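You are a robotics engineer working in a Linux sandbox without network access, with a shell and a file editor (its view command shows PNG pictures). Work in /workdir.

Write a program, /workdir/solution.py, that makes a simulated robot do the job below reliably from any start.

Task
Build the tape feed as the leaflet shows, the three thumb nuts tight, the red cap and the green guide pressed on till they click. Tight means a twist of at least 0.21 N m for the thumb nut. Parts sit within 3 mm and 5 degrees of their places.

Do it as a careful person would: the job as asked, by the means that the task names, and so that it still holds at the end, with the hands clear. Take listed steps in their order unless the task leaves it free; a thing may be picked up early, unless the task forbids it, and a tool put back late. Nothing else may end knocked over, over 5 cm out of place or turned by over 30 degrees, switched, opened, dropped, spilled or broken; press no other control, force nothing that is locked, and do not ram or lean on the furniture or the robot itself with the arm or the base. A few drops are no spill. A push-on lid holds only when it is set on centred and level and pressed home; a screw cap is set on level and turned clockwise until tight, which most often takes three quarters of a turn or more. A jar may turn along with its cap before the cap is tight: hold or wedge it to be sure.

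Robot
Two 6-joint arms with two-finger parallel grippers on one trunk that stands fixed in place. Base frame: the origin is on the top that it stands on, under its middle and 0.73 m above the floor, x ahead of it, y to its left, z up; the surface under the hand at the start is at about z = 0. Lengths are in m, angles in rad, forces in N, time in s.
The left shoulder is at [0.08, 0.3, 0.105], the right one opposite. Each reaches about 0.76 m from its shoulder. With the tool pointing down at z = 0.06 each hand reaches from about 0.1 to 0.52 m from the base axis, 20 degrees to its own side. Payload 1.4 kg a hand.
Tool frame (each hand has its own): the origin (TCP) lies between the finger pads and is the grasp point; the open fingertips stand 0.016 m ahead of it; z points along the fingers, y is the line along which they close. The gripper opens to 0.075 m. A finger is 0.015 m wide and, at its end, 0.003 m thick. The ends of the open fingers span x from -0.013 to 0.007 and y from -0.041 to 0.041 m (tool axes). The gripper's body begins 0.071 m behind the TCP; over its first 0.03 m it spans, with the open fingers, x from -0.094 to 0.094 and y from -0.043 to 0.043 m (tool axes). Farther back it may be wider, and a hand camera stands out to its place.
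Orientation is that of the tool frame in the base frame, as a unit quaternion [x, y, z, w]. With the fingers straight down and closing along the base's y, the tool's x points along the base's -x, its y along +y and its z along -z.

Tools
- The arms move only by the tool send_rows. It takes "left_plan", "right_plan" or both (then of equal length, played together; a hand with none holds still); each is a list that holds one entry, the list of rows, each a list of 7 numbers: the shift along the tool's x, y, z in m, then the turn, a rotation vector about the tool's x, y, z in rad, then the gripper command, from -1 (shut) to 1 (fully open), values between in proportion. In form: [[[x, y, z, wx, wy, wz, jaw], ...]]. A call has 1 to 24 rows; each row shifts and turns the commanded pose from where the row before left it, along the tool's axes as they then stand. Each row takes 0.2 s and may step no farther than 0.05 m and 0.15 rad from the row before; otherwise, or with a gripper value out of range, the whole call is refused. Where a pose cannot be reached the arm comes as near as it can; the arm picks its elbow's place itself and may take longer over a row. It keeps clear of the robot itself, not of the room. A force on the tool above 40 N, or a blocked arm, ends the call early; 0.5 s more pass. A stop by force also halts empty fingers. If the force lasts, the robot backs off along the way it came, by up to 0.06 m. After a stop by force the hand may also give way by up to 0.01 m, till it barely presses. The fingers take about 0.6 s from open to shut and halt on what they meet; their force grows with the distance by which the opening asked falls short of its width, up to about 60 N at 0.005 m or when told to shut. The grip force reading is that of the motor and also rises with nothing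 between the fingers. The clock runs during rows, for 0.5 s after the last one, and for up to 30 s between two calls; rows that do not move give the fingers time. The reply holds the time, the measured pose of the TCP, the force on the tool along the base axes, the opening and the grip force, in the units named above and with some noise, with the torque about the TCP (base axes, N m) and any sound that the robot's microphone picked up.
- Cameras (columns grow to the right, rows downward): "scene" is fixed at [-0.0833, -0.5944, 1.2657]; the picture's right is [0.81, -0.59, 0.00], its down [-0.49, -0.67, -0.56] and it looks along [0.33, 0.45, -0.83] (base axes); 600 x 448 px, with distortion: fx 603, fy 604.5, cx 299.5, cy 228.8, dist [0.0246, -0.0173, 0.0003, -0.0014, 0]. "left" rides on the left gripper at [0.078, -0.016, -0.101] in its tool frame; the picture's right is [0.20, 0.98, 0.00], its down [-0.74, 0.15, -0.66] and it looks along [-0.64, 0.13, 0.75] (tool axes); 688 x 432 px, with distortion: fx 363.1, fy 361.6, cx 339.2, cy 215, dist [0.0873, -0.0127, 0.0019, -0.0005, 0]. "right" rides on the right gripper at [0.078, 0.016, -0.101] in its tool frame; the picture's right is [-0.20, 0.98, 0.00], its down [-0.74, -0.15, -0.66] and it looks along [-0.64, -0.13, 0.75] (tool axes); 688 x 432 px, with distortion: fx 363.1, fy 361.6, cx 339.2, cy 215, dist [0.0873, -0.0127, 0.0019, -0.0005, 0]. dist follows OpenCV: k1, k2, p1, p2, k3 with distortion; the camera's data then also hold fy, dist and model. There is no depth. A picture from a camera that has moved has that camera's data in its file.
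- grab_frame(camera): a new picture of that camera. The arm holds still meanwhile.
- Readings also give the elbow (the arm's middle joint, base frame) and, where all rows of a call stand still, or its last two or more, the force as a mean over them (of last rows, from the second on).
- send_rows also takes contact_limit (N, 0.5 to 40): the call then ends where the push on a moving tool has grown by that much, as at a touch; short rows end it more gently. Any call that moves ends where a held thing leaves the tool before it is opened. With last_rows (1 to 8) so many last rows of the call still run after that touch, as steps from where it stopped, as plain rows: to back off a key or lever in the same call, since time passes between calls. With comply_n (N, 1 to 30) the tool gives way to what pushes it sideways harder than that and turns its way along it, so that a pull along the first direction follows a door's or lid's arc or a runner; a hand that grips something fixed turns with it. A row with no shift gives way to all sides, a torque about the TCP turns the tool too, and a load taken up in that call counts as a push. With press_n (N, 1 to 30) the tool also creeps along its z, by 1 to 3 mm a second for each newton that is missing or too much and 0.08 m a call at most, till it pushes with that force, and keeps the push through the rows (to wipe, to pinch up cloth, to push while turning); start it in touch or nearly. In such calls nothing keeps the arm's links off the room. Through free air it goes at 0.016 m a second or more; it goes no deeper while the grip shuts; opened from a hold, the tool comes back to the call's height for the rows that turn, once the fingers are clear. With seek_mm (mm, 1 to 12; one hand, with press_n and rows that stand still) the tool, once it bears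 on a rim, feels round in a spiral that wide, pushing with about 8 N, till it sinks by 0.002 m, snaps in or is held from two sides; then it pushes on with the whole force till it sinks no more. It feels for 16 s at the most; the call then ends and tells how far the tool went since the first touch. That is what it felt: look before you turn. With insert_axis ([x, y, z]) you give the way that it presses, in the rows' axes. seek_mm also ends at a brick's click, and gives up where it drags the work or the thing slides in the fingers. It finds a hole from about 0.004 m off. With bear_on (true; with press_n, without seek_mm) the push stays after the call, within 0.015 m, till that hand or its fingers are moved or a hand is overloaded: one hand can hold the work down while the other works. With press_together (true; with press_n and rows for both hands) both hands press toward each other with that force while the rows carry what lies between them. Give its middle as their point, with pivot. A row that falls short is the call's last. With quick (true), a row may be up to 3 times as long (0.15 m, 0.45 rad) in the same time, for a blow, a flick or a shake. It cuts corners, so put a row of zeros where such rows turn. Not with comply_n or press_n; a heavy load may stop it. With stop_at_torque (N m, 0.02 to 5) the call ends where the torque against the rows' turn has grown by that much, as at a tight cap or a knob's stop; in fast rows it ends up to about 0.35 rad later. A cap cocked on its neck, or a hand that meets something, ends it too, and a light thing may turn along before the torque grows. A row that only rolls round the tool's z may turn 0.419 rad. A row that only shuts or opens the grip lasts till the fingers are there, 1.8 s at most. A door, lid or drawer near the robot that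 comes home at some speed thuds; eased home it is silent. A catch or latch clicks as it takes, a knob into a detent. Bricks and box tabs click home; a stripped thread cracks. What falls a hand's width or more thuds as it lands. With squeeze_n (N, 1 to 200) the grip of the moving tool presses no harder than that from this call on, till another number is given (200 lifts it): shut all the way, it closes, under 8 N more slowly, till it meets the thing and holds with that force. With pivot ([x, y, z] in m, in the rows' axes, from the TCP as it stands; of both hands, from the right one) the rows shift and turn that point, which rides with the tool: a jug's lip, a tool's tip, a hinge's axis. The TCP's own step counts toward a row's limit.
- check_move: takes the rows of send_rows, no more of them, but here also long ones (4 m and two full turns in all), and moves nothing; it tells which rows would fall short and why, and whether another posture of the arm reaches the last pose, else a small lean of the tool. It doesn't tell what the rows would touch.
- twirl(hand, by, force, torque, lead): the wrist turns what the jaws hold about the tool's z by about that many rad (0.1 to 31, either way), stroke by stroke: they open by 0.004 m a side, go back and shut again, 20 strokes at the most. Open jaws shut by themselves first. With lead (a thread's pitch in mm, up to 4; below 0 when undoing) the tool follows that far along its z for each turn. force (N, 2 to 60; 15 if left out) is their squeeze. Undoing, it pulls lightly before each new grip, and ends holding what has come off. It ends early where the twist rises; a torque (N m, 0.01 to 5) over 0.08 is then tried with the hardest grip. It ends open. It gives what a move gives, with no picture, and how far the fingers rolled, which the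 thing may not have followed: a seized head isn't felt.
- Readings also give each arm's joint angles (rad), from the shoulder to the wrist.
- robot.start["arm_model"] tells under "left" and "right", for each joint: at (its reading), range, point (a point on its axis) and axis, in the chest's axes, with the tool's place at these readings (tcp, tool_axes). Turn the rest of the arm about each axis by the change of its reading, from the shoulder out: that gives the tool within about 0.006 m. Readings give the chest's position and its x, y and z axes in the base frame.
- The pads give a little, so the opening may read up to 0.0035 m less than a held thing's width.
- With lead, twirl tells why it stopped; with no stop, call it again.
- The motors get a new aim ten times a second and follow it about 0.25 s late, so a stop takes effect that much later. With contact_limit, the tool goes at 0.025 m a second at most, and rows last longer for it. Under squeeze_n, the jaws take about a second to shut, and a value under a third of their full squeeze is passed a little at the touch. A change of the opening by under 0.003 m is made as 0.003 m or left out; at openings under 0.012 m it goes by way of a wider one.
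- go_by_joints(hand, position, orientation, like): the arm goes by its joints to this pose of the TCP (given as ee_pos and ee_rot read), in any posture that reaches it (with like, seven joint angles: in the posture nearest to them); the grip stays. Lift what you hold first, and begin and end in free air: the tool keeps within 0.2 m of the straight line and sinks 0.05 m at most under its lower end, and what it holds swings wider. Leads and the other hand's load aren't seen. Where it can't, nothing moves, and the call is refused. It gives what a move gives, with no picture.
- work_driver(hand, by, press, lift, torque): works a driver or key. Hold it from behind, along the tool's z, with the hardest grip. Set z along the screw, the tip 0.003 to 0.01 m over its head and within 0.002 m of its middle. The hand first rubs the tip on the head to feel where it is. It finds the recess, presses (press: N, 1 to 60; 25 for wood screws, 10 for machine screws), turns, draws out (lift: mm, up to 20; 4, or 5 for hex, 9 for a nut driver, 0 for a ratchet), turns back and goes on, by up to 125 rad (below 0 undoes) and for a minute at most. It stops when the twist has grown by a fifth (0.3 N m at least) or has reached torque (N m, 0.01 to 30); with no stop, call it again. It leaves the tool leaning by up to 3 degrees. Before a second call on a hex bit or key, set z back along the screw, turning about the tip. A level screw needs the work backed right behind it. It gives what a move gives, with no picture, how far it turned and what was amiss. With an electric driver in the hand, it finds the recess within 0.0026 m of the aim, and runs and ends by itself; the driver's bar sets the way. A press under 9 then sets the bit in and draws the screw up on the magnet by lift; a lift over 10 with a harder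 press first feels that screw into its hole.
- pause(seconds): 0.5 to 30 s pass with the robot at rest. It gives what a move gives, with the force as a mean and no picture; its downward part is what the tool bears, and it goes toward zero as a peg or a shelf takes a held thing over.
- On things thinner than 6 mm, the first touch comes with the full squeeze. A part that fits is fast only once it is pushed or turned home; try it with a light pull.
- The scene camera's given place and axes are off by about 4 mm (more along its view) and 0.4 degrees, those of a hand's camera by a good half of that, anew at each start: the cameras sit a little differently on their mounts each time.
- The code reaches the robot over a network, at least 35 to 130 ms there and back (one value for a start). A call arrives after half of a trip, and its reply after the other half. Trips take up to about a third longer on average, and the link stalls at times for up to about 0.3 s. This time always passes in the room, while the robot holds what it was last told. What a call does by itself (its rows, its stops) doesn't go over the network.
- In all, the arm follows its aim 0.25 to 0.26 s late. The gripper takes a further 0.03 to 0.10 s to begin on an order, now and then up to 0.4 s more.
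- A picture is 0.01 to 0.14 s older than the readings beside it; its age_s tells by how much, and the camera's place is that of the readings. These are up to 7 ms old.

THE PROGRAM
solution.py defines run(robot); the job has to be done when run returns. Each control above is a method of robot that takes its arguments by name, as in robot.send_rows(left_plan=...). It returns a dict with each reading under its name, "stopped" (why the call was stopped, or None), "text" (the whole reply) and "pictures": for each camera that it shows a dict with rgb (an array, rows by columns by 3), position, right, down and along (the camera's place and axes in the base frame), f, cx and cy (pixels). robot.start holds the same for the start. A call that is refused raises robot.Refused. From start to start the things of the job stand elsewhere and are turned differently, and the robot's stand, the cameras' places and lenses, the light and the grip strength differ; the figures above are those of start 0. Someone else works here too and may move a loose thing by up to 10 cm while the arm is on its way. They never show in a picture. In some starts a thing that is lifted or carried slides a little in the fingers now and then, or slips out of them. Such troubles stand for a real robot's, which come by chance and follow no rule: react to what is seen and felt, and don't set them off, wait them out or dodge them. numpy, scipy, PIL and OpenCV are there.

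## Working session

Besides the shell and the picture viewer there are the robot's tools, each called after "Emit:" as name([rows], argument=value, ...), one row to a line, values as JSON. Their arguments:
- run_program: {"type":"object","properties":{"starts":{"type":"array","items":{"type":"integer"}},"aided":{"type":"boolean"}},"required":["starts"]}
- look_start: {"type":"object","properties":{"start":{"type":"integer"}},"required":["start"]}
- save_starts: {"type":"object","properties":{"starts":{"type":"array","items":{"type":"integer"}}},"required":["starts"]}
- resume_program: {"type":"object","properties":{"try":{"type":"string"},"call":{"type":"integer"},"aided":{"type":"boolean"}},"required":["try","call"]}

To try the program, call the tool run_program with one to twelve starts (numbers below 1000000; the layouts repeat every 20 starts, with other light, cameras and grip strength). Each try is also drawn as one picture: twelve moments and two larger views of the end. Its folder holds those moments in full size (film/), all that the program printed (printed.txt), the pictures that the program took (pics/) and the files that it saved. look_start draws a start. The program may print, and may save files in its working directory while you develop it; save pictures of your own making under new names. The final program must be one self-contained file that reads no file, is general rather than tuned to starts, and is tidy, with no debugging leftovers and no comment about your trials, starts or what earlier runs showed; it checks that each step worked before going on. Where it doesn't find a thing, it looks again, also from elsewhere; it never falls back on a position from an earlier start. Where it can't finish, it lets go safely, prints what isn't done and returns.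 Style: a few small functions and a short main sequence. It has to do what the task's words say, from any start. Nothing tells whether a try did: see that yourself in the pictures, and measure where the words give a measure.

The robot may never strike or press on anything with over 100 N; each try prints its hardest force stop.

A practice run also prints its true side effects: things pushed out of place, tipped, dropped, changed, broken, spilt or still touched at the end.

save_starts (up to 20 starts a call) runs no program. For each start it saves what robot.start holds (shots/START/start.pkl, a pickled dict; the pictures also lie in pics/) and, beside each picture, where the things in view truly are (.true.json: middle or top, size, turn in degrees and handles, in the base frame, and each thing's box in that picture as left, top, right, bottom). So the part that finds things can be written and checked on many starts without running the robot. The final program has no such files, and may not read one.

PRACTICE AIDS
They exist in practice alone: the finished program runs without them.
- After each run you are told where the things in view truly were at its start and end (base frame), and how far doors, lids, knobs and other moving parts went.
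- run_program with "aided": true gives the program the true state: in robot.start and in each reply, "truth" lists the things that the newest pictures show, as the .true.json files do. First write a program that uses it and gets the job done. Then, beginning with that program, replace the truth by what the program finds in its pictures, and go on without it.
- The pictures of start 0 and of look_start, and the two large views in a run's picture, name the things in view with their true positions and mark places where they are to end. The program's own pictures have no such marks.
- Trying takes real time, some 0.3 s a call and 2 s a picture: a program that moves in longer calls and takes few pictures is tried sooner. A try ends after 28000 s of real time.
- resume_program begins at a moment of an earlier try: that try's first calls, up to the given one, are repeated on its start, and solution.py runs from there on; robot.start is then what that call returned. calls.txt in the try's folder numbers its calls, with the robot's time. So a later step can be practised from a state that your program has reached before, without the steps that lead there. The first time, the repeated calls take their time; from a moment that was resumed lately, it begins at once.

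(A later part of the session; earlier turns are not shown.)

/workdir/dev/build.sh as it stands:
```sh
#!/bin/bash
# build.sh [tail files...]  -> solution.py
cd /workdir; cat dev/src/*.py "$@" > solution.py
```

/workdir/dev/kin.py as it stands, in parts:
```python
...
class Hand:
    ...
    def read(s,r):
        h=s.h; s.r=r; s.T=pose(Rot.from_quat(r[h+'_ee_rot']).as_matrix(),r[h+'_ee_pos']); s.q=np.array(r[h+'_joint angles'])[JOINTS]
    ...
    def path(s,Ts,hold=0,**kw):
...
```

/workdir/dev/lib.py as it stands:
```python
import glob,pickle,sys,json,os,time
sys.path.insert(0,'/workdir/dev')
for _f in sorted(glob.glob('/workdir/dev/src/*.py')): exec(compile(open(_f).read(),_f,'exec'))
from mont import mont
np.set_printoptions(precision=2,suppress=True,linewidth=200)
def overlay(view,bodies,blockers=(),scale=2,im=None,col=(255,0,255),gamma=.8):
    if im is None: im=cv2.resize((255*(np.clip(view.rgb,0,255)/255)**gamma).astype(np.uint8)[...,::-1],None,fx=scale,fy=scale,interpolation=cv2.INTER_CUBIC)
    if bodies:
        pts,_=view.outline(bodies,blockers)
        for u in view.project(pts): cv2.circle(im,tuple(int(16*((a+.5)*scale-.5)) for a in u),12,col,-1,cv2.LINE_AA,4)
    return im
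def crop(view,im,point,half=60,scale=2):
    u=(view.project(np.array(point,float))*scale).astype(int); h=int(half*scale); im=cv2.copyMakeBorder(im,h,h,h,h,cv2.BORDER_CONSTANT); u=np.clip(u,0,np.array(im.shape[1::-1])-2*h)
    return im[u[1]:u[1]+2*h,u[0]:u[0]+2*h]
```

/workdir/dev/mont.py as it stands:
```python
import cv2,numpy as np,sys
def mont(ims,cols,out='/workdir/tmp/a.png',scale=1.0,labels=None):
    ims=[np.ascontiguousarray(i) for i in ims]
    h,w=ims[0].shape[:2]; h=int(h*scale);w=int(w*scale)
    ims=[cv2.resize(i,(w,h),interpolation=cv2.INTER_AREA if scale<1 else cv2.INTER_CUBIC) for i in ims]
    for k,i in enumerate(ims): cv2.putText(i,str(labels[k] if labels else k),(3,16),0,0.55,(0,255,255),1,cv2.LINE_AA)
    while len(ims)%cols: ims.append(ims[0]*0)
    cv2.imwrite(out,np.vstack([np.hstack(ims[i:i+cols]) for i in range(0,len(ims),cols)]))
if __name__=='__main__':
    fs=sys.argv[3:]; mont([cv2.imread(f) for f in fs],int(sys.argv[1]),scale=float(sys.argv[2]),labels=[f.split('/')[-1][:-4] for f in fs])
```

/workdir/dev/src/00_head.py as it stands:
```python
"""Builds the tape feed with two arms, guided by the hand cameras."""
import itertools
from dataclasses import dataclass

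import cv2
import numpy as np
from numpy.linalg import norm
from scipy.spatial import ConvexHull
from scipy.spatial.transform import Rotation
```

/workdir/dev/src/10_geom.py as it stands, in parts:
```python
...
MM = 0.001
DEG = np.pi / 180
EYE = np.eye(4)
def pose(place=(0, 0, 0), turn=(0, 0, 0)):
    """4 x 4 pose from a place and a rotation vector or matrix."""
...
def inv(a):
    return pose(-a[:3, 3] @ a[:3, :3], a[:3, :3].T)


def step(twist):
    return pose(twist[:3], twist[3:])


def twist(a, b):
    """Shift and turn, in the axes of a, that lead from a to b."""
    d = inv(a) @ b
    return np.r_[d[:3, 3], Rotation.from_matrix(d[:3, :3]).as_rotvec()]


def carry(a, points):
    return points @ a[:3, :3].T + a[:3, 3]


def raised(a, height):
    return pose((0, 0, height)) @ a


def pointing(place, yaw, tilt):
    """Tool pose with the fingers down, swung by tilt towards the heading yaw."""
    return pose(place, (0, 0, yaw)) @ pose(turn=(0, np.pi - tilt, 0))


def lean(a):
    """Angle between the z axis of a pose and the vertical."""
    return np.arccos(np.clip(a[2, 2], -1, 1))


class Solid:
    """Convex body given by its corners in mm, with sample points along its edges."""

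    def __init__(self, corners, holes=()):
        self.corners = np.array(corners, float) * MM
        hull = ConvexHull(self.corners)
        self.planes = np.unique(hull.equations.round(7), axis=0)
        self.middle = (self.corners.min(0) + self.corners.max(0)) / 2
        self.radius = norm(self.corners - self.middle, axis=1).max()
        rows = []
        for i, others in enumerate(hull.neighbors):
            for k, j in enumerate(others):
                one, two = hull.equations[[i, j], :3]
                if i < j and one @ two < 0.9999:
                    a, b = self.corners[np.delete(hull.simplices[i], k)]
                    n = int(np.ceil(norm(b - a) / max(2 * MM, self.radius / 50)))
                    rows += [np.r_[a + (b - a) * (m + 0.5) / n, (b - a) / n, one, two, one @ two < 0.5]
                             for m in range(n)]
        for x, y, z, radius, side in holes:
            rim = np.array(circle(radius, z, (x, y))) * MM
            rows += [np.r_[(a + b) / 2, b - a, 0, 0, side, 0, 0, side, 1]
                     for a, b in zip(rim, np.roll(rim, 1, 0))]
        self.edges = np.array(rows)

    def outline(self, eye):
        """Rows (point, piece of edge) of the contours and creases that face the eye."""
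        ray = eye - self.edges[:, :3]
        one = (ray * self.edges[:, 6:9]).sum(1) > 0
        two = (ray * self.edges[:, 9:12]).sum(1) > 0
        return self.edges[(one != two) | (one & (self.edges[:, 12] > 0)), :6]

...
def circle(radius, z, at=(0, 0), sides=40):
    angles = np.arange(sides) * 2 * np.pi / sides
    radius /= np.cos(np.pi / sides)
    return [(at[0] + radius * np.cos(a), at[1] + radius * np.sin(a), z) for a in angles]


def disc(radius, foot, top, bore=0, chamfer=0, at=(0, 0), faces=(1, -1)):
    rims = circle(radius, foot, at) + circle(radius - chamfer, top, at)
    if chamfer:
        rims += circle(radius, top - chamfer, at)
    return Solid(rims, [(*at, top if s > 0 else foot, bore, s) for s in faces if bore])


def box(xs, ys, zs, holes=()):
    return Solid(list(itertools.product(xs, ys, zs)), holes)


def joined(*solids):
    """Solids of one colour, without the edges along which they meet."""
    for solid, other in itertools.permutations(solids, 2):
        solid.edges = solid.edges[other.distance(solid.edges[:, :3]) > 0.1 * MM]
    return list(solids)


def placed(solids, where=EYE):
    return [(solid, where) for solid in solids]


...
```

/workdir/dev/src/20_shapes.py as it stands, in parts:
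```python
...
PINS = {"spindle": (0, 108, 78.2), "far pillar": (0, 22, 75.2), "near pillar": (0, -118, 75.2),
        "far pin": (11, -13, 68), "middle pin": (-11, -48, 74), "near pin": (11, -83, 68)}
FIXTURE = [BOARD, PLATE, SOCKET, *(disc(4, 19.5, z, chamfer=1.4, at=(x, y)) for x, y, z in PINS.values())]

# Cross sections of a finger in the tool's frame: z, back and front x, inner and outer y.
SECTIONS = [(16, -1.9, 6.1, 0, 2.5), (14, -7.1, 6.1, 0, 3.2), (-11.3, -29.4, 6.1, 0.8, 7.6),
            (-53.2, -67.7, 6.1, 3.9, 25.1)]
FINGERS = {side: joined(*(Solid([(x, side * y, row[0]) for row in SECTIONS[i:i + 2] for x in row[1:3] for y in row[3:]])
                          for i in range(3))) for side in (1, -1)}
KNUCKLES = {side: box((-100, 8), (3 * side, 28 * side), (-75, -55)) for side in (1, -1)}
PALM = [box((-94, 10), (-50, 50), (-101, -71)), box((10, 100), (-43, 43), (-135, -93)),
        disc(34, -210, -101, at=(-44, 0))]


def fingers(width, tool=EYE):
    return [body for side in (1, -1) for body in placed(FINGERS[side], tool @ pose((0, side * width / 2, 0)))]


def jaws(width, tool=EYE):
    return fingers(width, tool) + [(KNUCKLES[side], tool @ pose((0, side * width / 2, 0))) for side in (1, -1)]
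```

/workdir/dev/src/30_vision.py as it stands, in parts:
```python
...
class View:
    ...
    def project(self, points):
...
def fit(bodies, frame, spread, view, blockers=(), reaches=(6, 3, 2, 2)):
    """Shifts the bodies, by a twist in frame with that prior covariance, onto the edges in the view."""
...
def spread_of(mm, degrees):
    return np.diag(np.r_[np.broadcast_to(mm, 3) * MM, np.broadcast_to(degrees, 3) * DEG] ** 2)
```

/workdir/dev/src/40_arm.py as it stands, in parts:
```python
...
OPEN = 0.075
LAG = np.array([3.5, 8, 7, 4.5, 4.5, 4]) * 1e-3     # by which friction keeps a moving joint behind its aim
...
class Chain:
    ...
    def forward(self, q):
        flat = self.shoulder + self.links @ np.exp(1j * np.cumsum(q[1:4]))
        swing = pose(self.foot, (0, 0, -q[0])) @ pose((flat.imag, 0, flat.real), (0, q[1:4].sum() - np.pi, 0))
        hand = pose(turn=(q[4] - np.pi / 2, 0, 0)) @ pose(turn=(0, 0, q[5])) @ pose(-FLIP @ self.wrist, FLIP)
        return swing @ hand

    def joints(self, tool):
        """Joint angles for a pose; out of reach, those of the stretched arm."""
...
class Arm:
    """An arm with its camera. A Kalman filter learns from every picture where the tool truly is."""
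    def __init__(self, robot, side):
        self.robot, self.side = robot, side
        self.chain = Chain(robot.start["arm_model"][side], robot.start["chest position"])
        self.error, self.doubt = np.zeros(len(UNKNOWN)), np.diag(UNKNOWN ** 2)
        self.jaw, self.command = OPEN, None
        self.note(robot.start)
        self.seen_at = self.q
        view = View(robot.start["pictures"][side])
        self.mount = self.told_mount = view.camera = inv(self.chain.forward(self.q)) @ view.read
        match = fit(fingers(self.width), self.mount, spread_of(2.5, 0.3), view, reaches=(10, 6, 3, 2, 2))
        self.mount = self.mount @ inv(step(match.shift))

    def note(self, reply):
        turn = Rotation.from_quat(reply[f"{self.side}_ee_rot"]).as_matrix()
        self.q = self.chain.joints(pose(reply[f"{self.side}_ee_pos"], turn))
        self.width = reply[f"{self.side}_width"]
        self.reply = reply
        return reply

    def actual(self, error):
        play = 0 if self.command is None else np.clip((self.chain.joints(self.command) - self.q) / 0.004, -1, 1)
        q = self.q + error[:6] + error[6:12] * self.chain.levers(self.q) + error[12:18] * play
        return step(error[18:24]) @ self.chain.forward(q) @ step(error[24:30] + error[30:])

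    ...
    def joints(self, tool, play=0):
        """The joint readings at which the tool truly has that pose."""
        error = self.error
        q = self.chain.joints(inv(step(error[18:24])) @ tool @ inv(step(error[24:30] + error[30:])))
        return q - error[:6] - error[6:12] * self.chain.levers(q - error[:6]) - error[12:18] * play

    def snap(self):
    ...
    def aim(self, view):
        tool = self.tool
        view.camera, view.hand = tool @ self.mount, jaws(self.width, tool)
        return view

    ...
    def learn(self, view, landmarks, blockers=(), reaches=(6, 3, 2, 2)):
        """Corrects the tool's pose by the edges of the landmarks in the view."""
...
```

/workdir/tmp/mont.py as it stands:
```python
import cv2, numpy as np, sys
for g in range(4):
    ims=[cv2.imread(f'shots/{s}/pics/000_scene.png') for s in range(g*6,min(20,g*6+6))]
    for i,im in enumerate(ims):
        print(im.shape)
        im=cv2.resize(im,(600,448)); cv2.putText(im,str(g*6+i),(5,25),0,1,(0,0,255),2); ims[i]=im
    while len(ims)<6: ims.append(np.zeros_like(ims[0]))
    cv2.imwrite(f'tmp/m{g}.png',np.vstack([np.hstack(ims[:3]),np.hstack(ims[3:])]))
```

```bash
cd /workdir; python3 - <<'E'
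p='/workdir/dev/src/10_geom.py'; s=open(p).read()
s=s.replace("def __init__(self, corners, holes=()):","def __init__(self, corners, holes=(), rounded=False):")
s=s.replace("one, two, one @ two < 0.5]\n                             for m in range(n)]","one, two, crease] for m in range(n)]")
s=s.replace("                    rows += [np.r_[a + (b - a) * (m","                    crease = one @ two < 0.5 and not rounded\n                    rows += [np.r_[a + (b - a) * (m")
open(p,'w').write(s)
p='/workdir/dev/src/20_shapes.py'; s=open(p).read()
a=s.index('# Cross sections')
s=s[:a]+'''# Cross sections of a finger in the tool's frame: z, back and front x, inner and outer y.
SECTIONS = [(16, -1.9, 6.1, 0, 2.5), (14, -7.1, 6.1, 0, 3.2), (-11.3, -29.4, 6.1, 0.8, 7.6),
            (-53.2, -67.7, 6.1, 3.9, 25.1), (-58, -100, 8, 3, 29), (-75, -100, 8, 3, 29)]
FINGERS = {side: joined(*(Solid([(x, side * y, z) for z, *rest in pair for x in rest[:2] for y in rest[2:]], rounded=True)
                          for pair in zip(SECTIONS, SECTIONS[1:]))) for side in (1, -1)}
PALM = [box((-94, 10), (-50, 50), (-101, -71)), box((10, 100), (-43, 43), (-135, -93)),
        disc(34, -210, -101, at=(-44, 0))]


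def fingers(width, tool=EYE, sections=5):
    return [(solid, tool @ pose((0, side * width / 2, 0))) for side in (1, -1) for solid in FINGERS[side][:sections]]


@dataclass(eq=False)
class Kind:
    name: str
    solids: list
    height: float
    width: float


SPACER = Kind("spacer", [disc(9, 0, 10, 4.3)], 10 * MM, 18 * MM)
RING = Kind("brake ring", [disc(19, 0, 10, 4.3)], 10 * MM, 38 * MM)
PLATTER = Kind("platter", joined(disc(7.6, 3, 19, 4.3, faces=[1]), disc(58, 0, 3)), 19 * MM, 15.2 * MM)
REEL = Kind("reel", [disc(50, 0, 19, 25.5)], 19 * MM, 24.5 * MM)
COVER = Kind("cover", joined(disc(12.8, 15, 29, 4.3, faces=[1]), disc(52, 12, 15), disc(24, 0, 12)), 29 * MM, 25.6 * MM)
ROLLER = Kind("guide roller", [disc(15, 23, 26, 4.1, faces=[1]), disc(15, 0, 3, 4.1, faces=[-1]), disc(12.5, 3, 23)], 26 * MM, 30 * MM)
SLEEVE = Kind("sleeve", [disc(8, 0, 38, 4.1)], 38 * MM, 16 * MM)
BRIDGE = Kind("bridge", [box((-22, 22), (-84, 84), (0, 8), [(x, y + 48, 8, 4.5, 1) for x, y, _ in list(PINS.values())[1:]])], 8 * MM, 44 * MM)
NUT = Kind("thumb nut", [disc(14.5, 0, 14, 4)], 14 * MM, 29 * MM)
CAP = Kind("red cap", [disc(8, 0, 16, 4, chamfer=3, faces=[-1])], 16 * MM, 16 * MM)
GUIDE = Kind("green guide", [box((-13, 13), (-9, 9), (10, 20)), box((-5, 5), (-5, 5), (0, 10)),
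                             box((2.5, 7.5), (-8, 8), (20, 36)), box((-7.5, -2.5), (-8, 8), (20, 36))], 36 * MM, 26 * MM)
'''
open(p,'w').write(s)
p='/workdir/dev/src/40_arm.py'; s=open(p).read()
s=s.replace("fit(fingers(self.width), self.mount","fit(fingers(self.width, sections=3), self.mount").replace("jaws(self.width, tool)","fingers(self.width, tool)")
s=s.replace("self.jaw, self.command = OPEN, None\n        self.note(robot.start)\n        self.seen_at = self.q","self.jaw = OPEN\n        self.note(robot.start)\n        self.command = self.seen_at = self.q")
s=s.replace("play = 0 if self.command is None else np.clip((self.chain.joints(self.command) - self.q) / 0.004, -1, 1)","play = np.clip((self.command - self.q) / 0.005, -1, 1)")
s+='''
    def send(self, rows, **options):
        for i in range(0, len(rows), 24):
            plan = [[*map(float, row), 2 * self.jaw / OPEN - 1] for row in rows[i:i + 24]]
            if self.note(self.robot.send_rows(**{f"{self.side}_plan": [plan]}, **options))["stopped"]:
                self.command = self.q
                break
        return self.reply

    def play(self, aims, hold=1, pace=1.0, **options):
        """Leads the command through the joint aims."""
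        rows = []
        for aim in aims:
            for n in itertools.count(1):
                way = [self.chain.forward(q) for q in np.linspace(self.command, aim, n + 1)]
                steps = np.array([twist(a, b) for a, b in zip(way, way[1:])])
                if (norm(steps.reshape(-1, 2, 3), axis=2) < np.array([0.04, 0.14]) * pace).all():
                    break
            rows += list(steps)
            self.command = aim
        return self.send(rows + [np.zeros(6)] * hold, **options)

    def reset(self):
        """Makes the command known again, after calls that moved it by themselves."""
        tool = self.chain.forward(self.q)
        with suppress(self.robot.Refused):
            self.note(self.robot.go_by_joints(hand=self.side, position=tool[:3, 3].tolist(),
                                              orientation=Rotation.from_matrix(tool[:3, :3]).as_quat().tolist()))
            self.command = self.chain.joints(tool)

    def slide(self, goal, start=None, **options):
        """Moves the tool in a straight line, leading each joint by its lag."""
        start = self.tool if start is None else start
        way = twist(start, goal)
        n = int(max(norm(way[:3]) / 0.012, norm(way[3:]) / 0.1)) + 1
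        aims = np.array([self.joints(start @ step(way * i / n)) for i in range(n + 1)])
        lead = np.clip(np.diff(aims, axis=0) / 0.006, -1, 1)
        return self.play(aims[1:] + lead * (LAG - self.error[12:18]), **options)

    def settle(self, goal, within=0.5 * MM, tries=5):
        """Shakes the joints free of their friction until the tool rests at the goal."""
        aim, bias = self.joints(goal), np.zeros(6)
        for _ in range(tries):
            if norm((goal - self.tool)[:3, 3] * (1, 1, 0.35)) < within:
                break
            self.play([aim + bias + 2 * LAG * s for s in (1, -0.85, 0.7, -0.55, 0.4, -0.2, 0)], hold=2)
            bias += 0.5 * (aim - self.q)

    def grip(self, width, **options):
        self.jaw = min(width, OPEN)
        return self.send([np.zeros(6)] * 2, **options)
'''
open(p,'w').write(s)
p='/workdir/dev/src/00_head.py'; s=open(p).read()
s=s.replace("from dataclasses","from contextlib import suppress\nfrom dataclasses")
open(p,'w').write(s)
E
cat > dev/dbg.py <<'E'

# ================= development only
import pickle, time, os, sys
np.set_printoptions(precision=1,suppress=True,linewidth=200)
class Rec:
    def __init__(s,robot): s._r=robot; s.start=robot.start; s.Refused=robot.Refused; s.log=[]; s.n=0; s.verbose=True
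    def __getattr__(s,name):
        def call(**kw):
            s.n+=1
            try: r=getattr(s._r,name)(**kw)
            except s.Refused as e: s.log.append((name,kw,str(e))); print('   #%d %s REFUSED %s'%(s.n,name,e)); raise
            s.log.append((name,kw,{k:({c:{a:b for a,b in p.items() if a!='rgb'} for c,p in v.items()} if k=='pictures' else v) for k,v in r.items()}))
            extra={k:v for k,v in r.items() if v and not k.startswith(('left_','right_','chest','left joints','right joints')) and k not in('t','text','pictures','truth','arm_model')}
            if extra and s.verbose: print('   #%d %s'%(s.n,name),extra)
            return r
        return call
    def save(s): pickle.dump(({k:v for k,v in s.start.items()},s.log),open('rec.pkl','wb'))
REC=None
def overlay(view,bodies,blockers=(),scale=2,im=None,col=(255,0,255),gamma=.8):
    if im is None: im=cv2.resize((255*(np.clip(view.rgb,0,255)/255)**gamma).astype(np.uint8)[...,::-1],None,fx=scale,fy=scale,interpolation=cv2.INTER_CUBIC)
    if bodies:
        pts,_=view.outline(bodies,blockers)
        for u in view.project(pts): cv2.circle(im,tuple(int(16*((a+.5)*scale-.5)) for a in u),10,col,-1,cv2.LINE_AA,4)
    return im
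def shot(view,bodies,tag=''):
    os.makedirs('dbg',exist_ok=True); cv2.imwrite('dbg/%03d_%s.jpg'%(REC.n,tag.replace(' ','_')),overlay(view,bodies)[:720])
E
cat > dev/x2.py <<'E'

F=pose((.335,.145,0)); FIX=placed(FIXTURE,F); DONE=[]
def look(arm,extra=(),reaches=(6,3,2,2)):
    v=arm.snap(); m=arm.learn(v,FIX,list(extra)+DONE,reaches); print('  look #%d'%REC.n,m.shift*1000,'%.2f'%m.support); return v
def goto(arm,T): arm.play([arm.joints(T)],hold=2)
def st(arm,tag,goal):
    r=arm.reply; s=arm.side; print('  %-10s #%d'%(tag,REC.n),(arm.tool-goal)[:3,3]*1000,'rot',twist(goal,arm.tool)[3:]/DEG,'w %.1f'%(arm.width*1000),'grip',r[s+'_grip_force'],'F',r.get(s+'_mean force',r[s+'_wrist_force']),'t',r['t'])
def pick(arm,kind,P,yaw,tilt,tip,off=0,squeeze=25):
    print(kind.name)
    def G(P): return pointing(P[:3,3]+(0,0,tip)+off*np.array([-np.sin(yaw),np.cos(yaw),0]),yaw,tilt)@pose((0,0,-.016))
    arm.jaw=min(kind.width+.018,OPEN); goto(arm,raised(G(P),.085))
    for h in(.045,.022):
        arm.slide(raised(G(P),h),hold=2); v=look(arm,placed(kind.solids,P))
        m=fit(placed(kind.solids,P),P,spread_of((3,3,.7),(1,1,.1)),v,reaches=(8,4,2,2)); P=P@step(m.shift); print('  part',m.shift*1000,'%.2f'%m.support); shot(v,FIX+placed(kind.solids,P),'pick')
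    arm.settle(raised(G(P),.015),1*MM); arm.slide(raised(G(P),.001),raised(G(P),.015),hold=2); st(arm,'down',G(P))
    hold=inv(arm.tool)@P; hold[1,3]=(inv(G(P))@P)[1,3]
    arm.grip(0,squeeze_n=squeeze); st(arm,'shut',G(P)); arm.slide(raised(G(P),.085),hold=1); st(arm,'lifted',raised(G(P),.085))
    return hold
def put(arm,kind,hold,pin,seat,yaw,err=(0,0),lower=True):
    x,y,top=np.array(PINS[pin])*MM; c=carry(F,np.array([x,y,0]))
    def G(z):
        Z=hold[:3,2]; tilt=np.arctan2(Z[0],-Z[2]); T=pointing((0,0,0),yaw,-tilt)
        T=pointing((0,0,0),yaw,tilt) if lean(pointing((0,0,0),yaw,tilt)@hold)<lean(T@hold) else T
        T[:3,3]=c+(err[0],err[1],z)-(T@hold)[:3,3]; return T
    goto(arm,raised(G(top),.025))
    for h in(.012,.004):
        arm.slide(raised(G(top),h),hold=2); v=look(arm,placed(kind.solids,arm.tool@hold))
        fr=arm.tool@pose((0,0,.010)); m=fit(placed(kind.solids,arm.tool@hold),fr,spread_of((1.5,.3,1),(.3,2,.1)),v,reaches=(6,3,2,2))
        hold=inv(arm.tool)@fr@step(m.shift)@inv(fr)@arm.tool@hold; print('  held',m.shift*1000,'%.2f'%m.support,'hold',hold[:3,3]*1000,hold[:3,2]*57.3); shot(v,FIX+placed(kind.solids,arm.tool@hold),'put')
    arm.settle(raised(G(top),.004)); st(arm,'hover',G(top))
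    arm.slide(raised(G(top),-.008),raised(G(top),.004),hold=2,pace=.1); st(arm,'enter',G(top))
    if (arm.tool-G(top))[2,3]>-.004:
        arm.send([np.zeros(6)]*2,press_n=6,seek_mm=4,insert_axis=(arm.tool[:3,:3].T@(0,0,-1)).tolist()); arm.command=arm.q; st(arm,'seek',G(top))
    if lower:
        g=arm.tool; g[2,3]=G(seat)[2,3]+.002; arm.slide(g,hold=2); st(arm,'low',G(seat))
        arm.grip(kind.width+.012); g=arm.tool; g[2,3]=G(top)[2,3]+.015; arm.slide(g,hold=2); arm.reset()
        P=pose(c+(0,0,seat)); v=look(arm,placed(kind.solids,P)); m=fit(placed(kind.solids,P),P,spread_of((1,1,3),(1,1,.1)),v,DONE); print('  seated',m.shift*1000,'%.2f'%m.support); DONE.extend(placed(kind.solids,P)); shot(v,FIX+DONE,'done')
def calib(arm):
    arm.reset(); arm.slide(raised(arm.tool,.03))
    for p,yaw,tilt in(((.36,.25,.15),0,0),((.36,.15,.14),-1.2,.2),((.36,.2,.14),1.2,.2),((.42,.3,.15),.3,.4)):
        goto(arm,pointing(p,yaw,tilt)); look(arm,reaches=(20,10,6,3,2,2) if arm.doubt[0,0]>.029**2 else (8,4,2,2))
def run(robot):
    global REC; REC=robot=Rec(robot)
    arm=Arm(robot,'left'); calib(arm)
    h=pick(arm,SPACER,pose((.435,.115,.0093)),-.5,0,.002); put(arm,SPACER,h,'far pin',.0195,-.3)
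    h=pick(arm,RING,pose((.475,.297,.0093)),1.4,0,.002); put(arm,RING,h,'spindle',.0195,0,err=(.002,0))
    h=pick(arm,PLATTER,pose((.32,.415,.0093)),.3,0,.005); put(arm,PLATTER,h,'spindle',.0295,0)
    robot.save()
E
sed -i 's/^def overlay.*/def overlay0(view,bodies,blockers=(),scale=2,im=None,col=(255,0,255),gamma=.8):/' dev/lib.py; sed -i 's/overlay0/overlay/' dev/lib.py
dev/build.sh dev/dbg.py dev/x2.py; python3 -c "import solution"
```

```text
(no output)
```

Emit:
run_program(starts=[0])

```text
start 0: the program ran to its end; ended at 164 s after 89 calls; force stops 0; side effects: none; picture: runs/008_start0/film.png
truly, at the start (base frame, m): brake ring middle [0.475, 0.297, 0.014], turned -73.0 degrees; reel platter middle [0.32, 0.415, 0.019], turned -90.0 degrees; small tape reel middle [0.362, 0.579, 0.019], turned -178.0 degrees; reel cover middle [0.465, 0.415, 0.024], turned -90.0 degrees; brass spacer middle [0.446, -0.04, 0.014], turned 127.0 degrees; guide roller middle [0.481, -0.354, 0.014], turned -169.0 degrees; brass spacer middle [0.488, 0.249, 0.014], turned -165.0 degrees; brass spacer middle [0.435, 0.115, 0.014], turned 95.0 degrees; guide roller middle [0.252, -0.081, 0.022], turned -139.0 degrees; pillar sleeve middle [0.224, -0.153, 0.007], turned -90.0 degrees; pillar sleeve middle [0.473, -0.116, 0.034], turned -153.0 degrees; roller bridge middle [0.42, -0.17, 0.029], turned -90.0 degrees; thumb nut middle [0.445, 0.055, 0.016], turned 163.0 degrees; thumb nut middle [0.496, 0.103, 0.016], turned 152.0 degrees; thumb nut middle [0.484, 0.515, 0.016], turned -12.0 degrees; oil cap middle [0.325, -0.286, 0.017], turned 46.0 degrees
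truly, at the end (base frame, m): reel platter middle [0.335, 0.253, 0.041], turned -111.0 degrees; small tape reel middle [0.362, 0.579, 0.019], turned -178.0 degrees; reel cover middle [0.465, 0.415, 0.024], turned -90.0 degrees; brass spacer middle [0.446, -0.04, 0.014], turned 127.0 degrees; guide roller middle [0.481, -0.354, 0.014], turned -169.0 degrees; brass spacer middle [0.488, 0.249, 0.014], turned -166.0 degrees; brass spacer middle [0.435, 0.115, 0.014], turned 95.0 degrees; guide roller middle [0.252, -0.081, 0.022], turned -139.0 degrees; pillar sleeve middle [0.224, -0.153, 0.007], turned -90.0 degrees; pillar sleeve middle [0.473, -0.116, 0.034], turned -154.0 degrees; roller bridge middle [0.42, -0.17, 0.029], turned -90.0 degrees; thumb nut middle [0.445, 0.055, 0.016], turned 162.0 degrees; thumb nut middle [0.496, 0.103, 0.016], turned 152.0 degrees; thumb nut middle [0.484, 0.515, 0.016], turned -12.0 degrees; oil cap middle [0.325, -0.286, 0.017], turned 46.0 degrees; tape guide middle [0.38, -0.309, 0.018], turned 179.0 degrees
 32.2 -7.6] rot [ -2.5  -6.8 -12.3] w 0.0 grip 0.0 F [-1.21, 1.01, -0.86] t 84.6
  look #40 [-0.  -0.2 -0.1  1.3 -1.1 -1.4] 0.82
  seated [ 0.2  0.1  0.8 -0.2  0.4 -0. ] 0.11
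brake ring
  look #43 [-0.7  0.5 -0.6  7.1  4.7  0.9] 0.80
  part [ 1.  -1.3 -0.7 -2.1  0.7  0. ] 0.98
  look #45 [ 0.2  0.2  0.6  0.7 -0.7 -0.6] 0.88
  part [ 0.1  0.1 -0.6 -1.5 -2.4 -0. ] 0.95
  down       #49 [0.2 1.4 1.7] rot [ 0.  -0.1 -0.1] w 56.2 grip 0.0 F [-0.83, -0.03, 0.86] t 103.8
  shut       #50 [-0.1  2.  -0.7] rot [-0.1  0.  -0.1] w 36.7 grip 22.9 F [-0.14, -0.17, 1.13] t 105.7
  lifted     #51 [0.7 0.9 0.2] rot [ 0.1  0.  -0. ] w 36.7 grip 22.9 F [-0.9, 0.7, 1.5] t 108.1
  look #54 [ 0.3  0.9 -0.8 -3.9  1.1  1.7] 0.73
  held [ -0.2   0.2  -0.7  -0.6 -29.6   0. ] 0.91 hold [ 0.9  0.2 19.1] [  1.4   0.1 -57.3]
  look #56 [ 0.1  0.2  0.  -0.8  1.5 -0.7] 0.71
  held [ 0.   0.  -0.1 -0.3 -3.   0. ] 0.93 hold [ 0.9  0.2 19. ] [  1.6   0.1 -57.3]
  hover      #61 [-0.3 -0.3  2.7] rot [ 0.2  0.1 -0.1] w 36.7 grip 22.5 F [0.23, -0.22, -0.16] t 125.4
  enter      #62 [-1.  -0.5 -9.3] rot [ 0.1 -0.   0. ] w 36.7 grip 22.9 F [0.21, 0.13, 0.02] t 127.4
  low        #63 [-0.8 -0.9  0.5] rot [ 0. -0.  0.] w 36.7 grip 22.7 F [-0.46, -0.13, 0.38] t 129.1
  look #67 [ 0.3 -0.4  0.1  0.2  0.6  0.5] 0.62
  seated [ 0.8 -0.9 -1.5  3.8 -8.2  0. ] 0.84
platter
  look #70 [-1.4 -1.6 -0.5  0.8 -1.6  0.9] 0.58
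  part [ 0.6  1.4 -2.6  2.1  9.8  0. ] 0.84
  look #72 [-0.  -0.4 -0.3 -0.3 -0.5 -0.1] 0.50
  part [-0.   0.3 -1.   8.1 -8.2  0. ] 0.86
  down       #76 [0.6 0.2 0.7] rot [-0.1 -0.1  0. ] w 33.8 grip 0.1 F [-0.16, 0.0, 1.0] t 147.7
  shut       #77 [-0.6  0.4 -0.2] rot [-0.3  0.1 -0.1] w 14.8 grip 20.2 F [-0.22, 0.09, 0.86] t 149.6
  lifted     #78 [-0.  -0.4 -4.2] rot [-0.4  0.5  0.1] w 14.8 grip 20.4 F [-0.2, 0.8, -2.6] t 152.0
  look #81 [ 0.4 -0.3  0.2  0.6  1.7  0.9] 0.74
  held [-0.1  0.1 -1.4  0.7 -5.7  0. ] 0.88 hold [ 0.5  0.1 20.4] [  0.3  -0.5 -57.3]
  look #83 [-0.   0.4  0.  -1.5  0.6  0.5] 0.67
  held [ 0.   0.  -0.1  1.3  1.2 -0. ] 0.89 hold [ 0.5  0.1 20.3] [  0.2  -0.4 -57.3]
  hover      #83 [ 0.4 -0.2  3.8] rot [-0.   0.  -0.1] w 14.8 grip 20.9 F [0.24, 0.18, -0.03] t 156.4
  enter      #84 [-0.  -0.1 -9.8] rot [-0.1 -0.1  0.1] w 14.8 grip 20.1 F [0.95, 0.23, -0.17] t 158.4
  low        #85 [ 0.1 -0.1  1.4] rot [ 0.1 -0.3 -0.1] w 14.8 grip 20.2 F [-0.03, -0.45, -0.16] t 160.2
  look #89 [-0.1  0.1  0.  -0.5 -0.1 -0.5] 0.64
  seated [ 0.4  0.1 -0.9 -0.5 -9.6  0. ] 0.84
```

```bash
cd /workdir; cat $(ls -d runs/* | tail -1)/printed.txt
```

```text
  look #4 [ -1.    1.1  -1.6  -8.7  35.6 -10. ] 0.82
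  look #6 [-3.6 -1.3  0.4  1.2 -9.7 -2.4] 0.76
  look #8 [-1.6  0.1  1.6  5.4 -0.3 -0.2] 0.69
  look #10 [-1.2  1.  -0.5 -1.9 -3.4 -0.5] 0.89
spacer
   #11 send_rows {'left hand out of reach, approached as far as the arm can': 'row 6 (row 6: joint 4 at its end (1 is at the shoulder); short by 0.028 m and 0.122 rad)'}
  look #13 [-0.6 -0.4 -1.5 -0.9 -3.9  2.7] 1.00
  part [ 0.3 -1.8 -0.1 -0.8 -4.9  0. ] 0.93
  look #15 [-0.  -0.   0.1 -0.3  0.1  0.3] 1.00
  part [-0.1 -0.3 -0.1 -2.  -5.6  0. ] 0.92
  down       #21 [25.  52.1 15.7] rot [ -2.2  -5.7 -12.4] w 36.0 grip 0.0 F [2.62, -1.24, 0.51] t 34.2
  shut       #22 [24.2 52.3 15.5] rot [ -2.2  -5.6 -12.7] w 0.0 grip 0.1 F [1.69, -0.85, 0.09] t 36.6
  lifted     #23 [14.2 52.2 19.3] rot [ -2.5  -6.5 -12.6] w 0.0 grip 0.1 F [-2.9, 1.8, -1.1] t 39.1
  look #26 [ 0.  -0.1 -0.2  0.5 -0.9 -0.4] 0.82
  held [ 1.9 -0.   0.4  0.  10.7 -0. ] 0.06 hold [14.9 -0.  31.2] [ -5.9   1.5 -57. ]
  look #28 [-0.  -0.4 -0.   0.5 -0.1 -0.3] 0.79
  held [-1.   0.  -0.2 -0.  -5.1  0. ] 0.07 hold [13.8 -0.  31.1] [ -5.6   1.5 -57. ]
  hover      #33 [3.2 1.7 2.8] rot [-0.4 -0.5 -1.1] w 0.0 grip 0.1 F [1.53, -1.05, 0.39] t 56.9
  enter      #34 [15.4 33.3 -0.5] rot [ -2.3  -6.1 -12. ] w 0.0 grip 0.1 F [1.48, -0.8, 0.92] t 61.9
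   #35 send_rows {'the left tool went since the first touch': [0.0001, -0.0004, 0.0]}
  seek       #35 [ 15.4  31.8 -62.9] rot [ -2.4  -7.1 -12. ] w 0.0 grip 0.1 F [-0.54, 0.22, 6.06] t 83.3
  low        #36 [14.9 32.2 -7.6] rot [ -2.5  -6.8 -12.3] w 0.0 grip 0.0 F [-1.21, 1.01, -0.86] t 84.6
  look #40 [-0.  -0.2 -0.1  1.3 -1.1 -1.4] 0.82
  seated [ 0.2  0.1  0.8 -0.2  0.4 -0. ] 0.11
brake ring
  look #43 [-0.7  0.5 -0.6  7.1  4.7  0.9] 0.80
  part [ 1.  -1.3 -0.7 -2.1  0.7  0. ] 0.98
  look #45 [ 0.2  0.2  0.6  0.7 -0.7 -0.6] 0.88
  part [ 0.1  0.1 -0.6 -1.5 -2.4 -0. ] 0.95
  down       #49 [0.2 1.4 1.7] rot [ 0.  -0.1 -0.1] w 56.2 grip 0.0 F [-0.83, -0.03, 0.86] t 103.8
  shut       #50 [-0.1  2.  -0.7] rot [-0.1  0.  -0.1] w 36.7 grip 22.9 F [-0.14, -0.17, 1.13] t 105.7
  lifted     #51 [0.7 0.9 0.2] rot [ 0.1  0.  -0. ] w 36.7 grip 22.9 F [-0.9, 0.7, 1.5] t 108.1
  look #54 [ 0.3  0.9 -0.8 -3.9  1.1  1.7] 0.73
  held [ -0.2   0.2  -0.7  -0.6 -29.6   0. ] 0.91 hold [ 0.9  0.2 19.1] [  1.4   0.1 -57.3]
  look #56 [ 0.1  0.2  0.  -0.8  1.5 -0.7] 0.71
  held [ 0.   0.  -0.1 -0.3 -3.   0. ] 0.93 hold [ 0.9  0.2 19. ] [  1.6   0.1 -57.3]
  hover      #61 [-0.3 -0.3  2.7] rot [ 0.2  0.1 -0.1] w 36.7 grip 22.5 F [0.23, -0.22, -0.16] t 125.4
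  enter      #62 [-1.  -0.5 -9.3] rot [ 0.1 -0.   0. ] w 36.7 grip 22.9 F [0.21, 0.13, 0.02] t 127.4
  low        #63 [-0.8 -0.9  0.5] rot [ 0. -0.  0.] w 36.7 grip 22.7 F [-0.46, -0.13, 0.38] t 129.1
  look #67 [ 0.3 -0.4  0.1  0.2  0.6  0.5] 0.62
  seated [ 0.8 -0.9 -1.5  3.8 -8.2  0. ] 0.84
platter
  look #70 [-1.4 -1.6 -0.5  0.8 -1.6  0.9] 0.58
  part [ 0.6  1.4 -2.6  2.1  9.8  0. ] 0.84
  look #72 [-0.  -0.4 -0.3 -0.3 -0.5 -0.1] 0.50
  part [-0.   0.3 -1.   8.1 -8.2  0. ] 0.86
  down       #76 [0.6 0.2 0.7] rot [-0.1 -0.1  0. ] w 33.8 grip 0.1 F [-0.16, 0.0, 1.0] t 147.7
  shut       #77 [-0.6  0.4 -0.2] rot [-0.3  0.1 -0.1] w 14.8 grip 20.2 F [-0.22, 0.09, 0.86] t 149.6
  lifted     #78 [-0.  -0.4 -4.2] rot [-0.4  0.5  0.1] w 14.8 grip 20.4 F [-0.2, 0.8, -2.6] t 152.0
  look #81 [ 0.4 -0.3  0.2  0.6  1.7  0.9] 0.74
  held [-0.1  0.1 -1.4  0.7 -5.7  0. ] 0.88 hold [ 0.5  0.1 20.4] [  0.3  -0.5 -57.3]
  look #83 [-0.   0.4  0.  -1.5  0.6  0.5] 0.67
  held [ 0.   0.  -0.1  1.3  1.2 -0. ] 0.89 hold [ 0.5  0.1 20.3] [  0.2  -0.4 -57.3]
  hover      #83 [ 0.4 -0.2  3.8] rot [-0.   0.  -0.1] w 14.8 grip 20.9 F [0.24, 0.18, -0.03] t 156.4
  enter      #84 [-0.  -0.1 -9.8] rot [-0.1 -0.1  0.1] w 14.8 grip 20.1 F [0.95, 0.23, -0.17] t 158.4
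  low        #85 [ 0.1 -0.1  1.4] rot [ 0.1 -0.3 -0.1] w 14.8 grip 20.2 F [-0.03, -0.45, -0.16] t 160.2
  look #89 [-0.1  0.1  0.  -0.5 -0.1 -0.5] 0.64
  seated [ 0.4  0.1 -0.9 -0.5 -9.6  0. ] 0.84
```

```bash
cd /workdir; ls runs/008_start0/dbg; python3 - <<'E'
import cv2,sys
sys.path.insert(0,'dev')
from mont import mont
fs=['045_pick','056_put','067_done','072_pick','083_put','089_done']
mont([cv2.imread(f'runs/008_start0/dbg/{f}.jpg')[:700,250:1100] for f in fs],2,labels=fs,scale=.9)
E
```

```text
013_pick.jpg
015_pick.jpg
026_put.jpg
028_put.jpg
040_done.jpg
043_pick.jpg
045_pick.jpg
054_put.jpg
056_put.jpg
067_done.jpg
070_pick.jpg
072_pick.jpg
081_put.jpg
083_put.jpg
089_done.jpg
```

View /workdir/tmp/a.png

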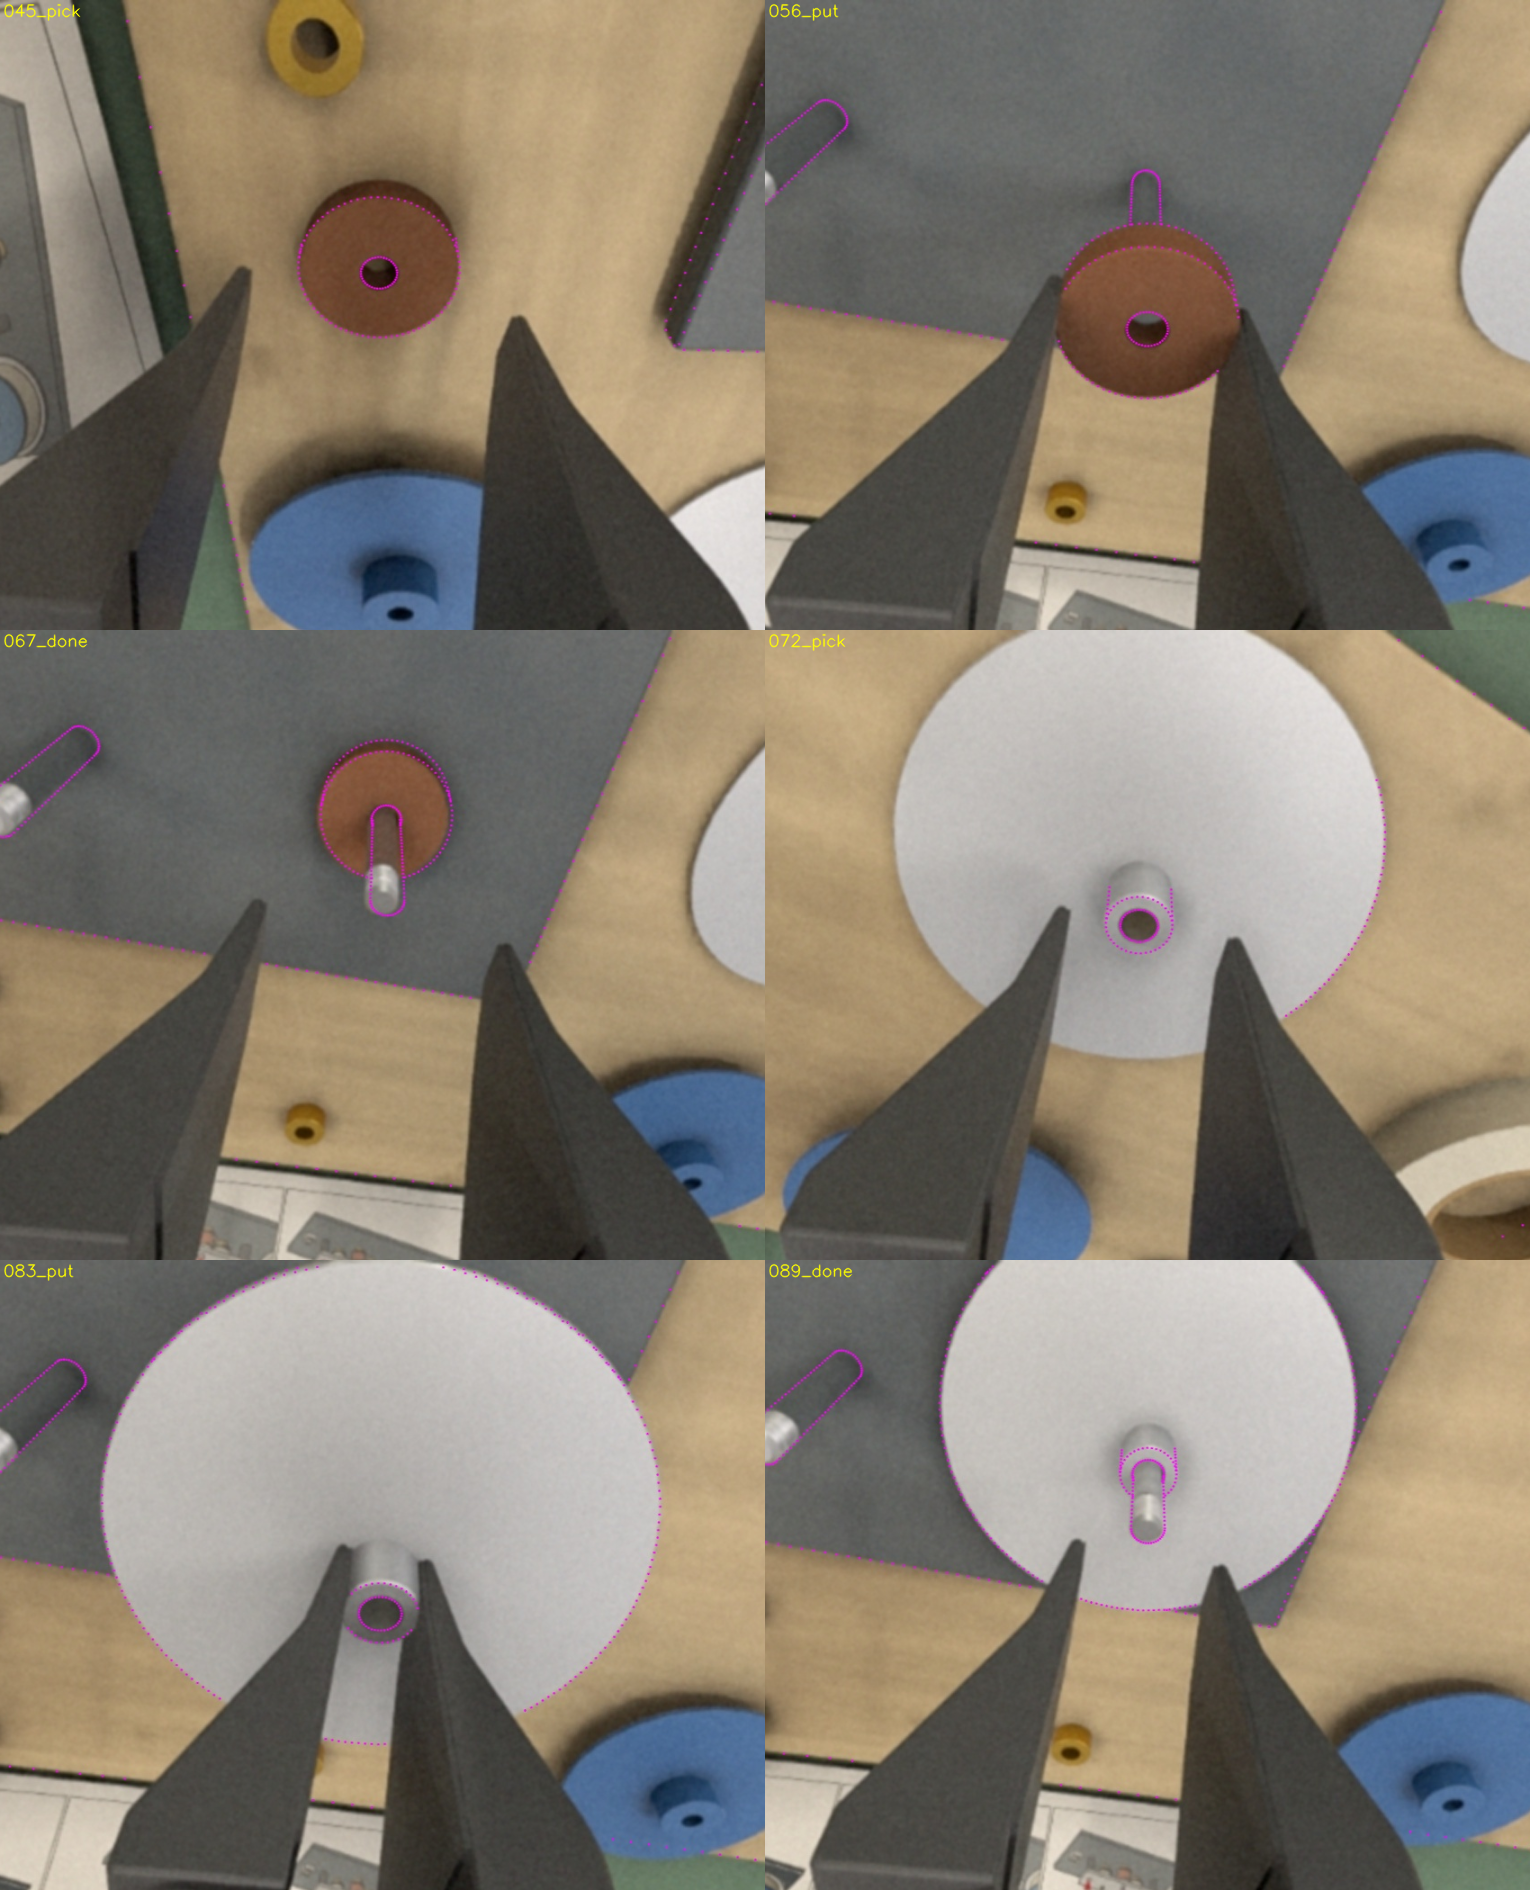

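```bash
cd /workdir
cat > dev/x3.py <<'E'

def run(robot):
    global REC; REC=robot=Rec(robot)
    arms=[Arm(robot,'left'),Arm(robot,'right')]
    for arm,s in zip(arms,(1,-1)):
        arm.reset(); arm.jaw=0
        q=arm.chain.joints(pointing((.37,.3*s,.19),s*85*DEG,-33*DEG)); arm.q0=q
        arm.play([q,q-np.eye(6)[0]*s*80*DEG])
    for arm,s in zip(arms,(1,-1)):
        for az in np.linspace(80,-52,7):
            arm.play([arm.q0-np.eye(6)[0]*s*az*DEG],hold=2); arm.snap()
        arm.play([arm.q0-np.eye(6)[0]*s*80*DEG])
    robot.save()
E
dev/build.sh dev/dbg.py dev/x3.py
```

```text
(no output)
```

Emit:
run_program(starts=[21], aided=true)

```text
start 21: the program ran to its end; ended at 27 s after 34 calls; force stops 0; side effects: none; picture: runs/009_start21/film.png
truly, at the start (base frame, m): brake ring middle [0.448, 0.3, 0.014], turned 87.0 degrees; reel platter middle [0.313, 0.409, 0.019], turned -166.0 degrees; small tape reel middle [0.375, 0.619, 0.018], turned 55.0 degrees; reel cover middle [0.465, 0.415, 0.024], turned -90.0 degrees; brass spacer middle [0.51, -0.04, 0.014], turned 155.0 degrees; guide roller middle [0.3, -0.223, 0.022], turned -7.0 degrees; brass spacer middle [0.487, 0.25, 0.014], turned -27.0 degrees; rubber roller middle [0.31, -0.082, 0.022], turned -19.0 degrees; brass spacer middle [0.462, -0.04, 0.014], turned 122.0 degrees; guide roller middle [0.269, -0.146, 0.022], turned 19.0 degrees; pillar sleeve middle [0.495, -0.11, 0.034], turned -90.0 degrees; pillar sleeve middle [0.495, -0.17, 0.034], turned -90.0 degrees; roller bridge middle [0.42, -0.17, 0.029], turned -90.0 degrees; thumb nut middle [0.465, 0.03, 0.016], turned -90.0 degrees; thumb nut middle [0.506, 0.168, 0.016], turned -9.0 degrees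; thumb nut middle [0.523, 0.52, 0.016], turned -159.0 degrees
truly, at the end (base frame, m): brake ring middle [0.448, 0.3, 0.014], turned 87.0 degrees; reel platter middle [0.313, 0.409, 0.019], turned -166.0 degrees; small tape reel middle [0.375, 0.619, 0.018], turned 55.0 degrees; reel cover middle [0.465, 0.415, 0.024], turned -90.0 degrees; brass spacer middle [0.51, -0.04, 0.014], turned 155.0 degrees; guide roller middle [0.327, -0.138, 0.022], turned -5.0 degrees; brass spacer middle [0.487, 0.25, 0.014], turned -26.0 degrees; rubber roller middle [0.31, -0.082, 0.022], turned -18.0 degrees; brass spacer middle [0.462, -0.04, 0.014], turned 122.0 degrees; guide roller middle [0.269, -0.146, 0.022], turned 19.0 degrees; pillar sleeve middle [0.495, -0.11, 0.034], turned -90.0 degrees; pillar sleeve middle [0.495, -0.17, 0.034], turned -90.0 degrees; roller bridge middle [0.42, -0.17, 0.029], turned -90.0 degrees; thumb nut middle [0.465, 0.03, 0.016], turned -90.0 degrees; thumb nut middle [0.506, 0.168, 0.016], turned -9.0 degrees; oil cap middle [0.57, -0.282, 0.008], turned 89.0 degrees
   #2 send_rows {'left hand out of reach, approached as far as the arm can': 'row 6 (row 6: joint 4 at its end (1 is at the shoulder); short by 0.005 m and 0.07 rad)'}
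   #4 send_rows {'right hand out of reach, approached as far as the arm can': 'row 6 (row 6: joint 4 at its end (1 is at the shoulder); short by 0.008 m and 0.14 rad)'}
   #11 send_rows {'left hand out of reach, approached as far as the arm can': "row 2 (row 2: the arm would meet the robot's body; short by 0.013 m and 0.052 rad)"}
   #13 send_rows {'left hand out of reach, approached as far as the arm can': "row 1 (row 1: the arm would meet the robot's body; short by 0.039 m and 0.122 rad)"}
   #15 send_rows {'left hand out of reach, approached as far as the arm can': "row 1 (row 1: the arm would meet the robot's body; short by 0.04 m and 0.122 rad)"}
   #17 send_rows {'left hand out of reach, approached as far as the arm can': "row 1 (row 1: the arm would meet the robot's body; short by 0.041 m and 0.122 rad)"}
   #19 send_rows {'left hand out of reach, approached as far as the arm can': 'row 9 (row 9: joint 4 at its end (1 is at the shoulder); short by 0.041 m and 0.122 rad)'}
   #26 send_rows {'right hand out of reach, approached as far as the arm can': "row 2 (row 2: the arm would meet the robot's body; short by 0.014 m and 0.052 rad)"}
   #28 send_rows {'right hand out of reach, approached as far as the arm can': "row 1 (row 1: the arm would meet the robot's body; short by 0.04 m and 0.122 rad)"}
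   #30 send_rows {'right hand out of reach, approached as far as the arm can': "row 1 (row 1: the arm would meet the robot's body; short by 0.041 m and 0.122 rad)"}
   #32 send_rows {'right hand out of reach, approached as far as the arm can': "row 1 (row 1: the arm would meet the robot's body; short by 0.039 m and 0.122 rad)"}
   #34 send_rows {'right hand out of reach, approached as far as the arm can': 'row 8 (row 8: joint 4 at its end (1 is at the shoulder); short by 0.012 m and 0.035 rad)'}
```

```bash
cd /workdir; R=$(ls -d runs/* | tail -1); python3 dev/mont.py 4 0.6 $(ls $R/pics/*_left.png $R/pics/*_right.png)
```

```text
(no output)
```

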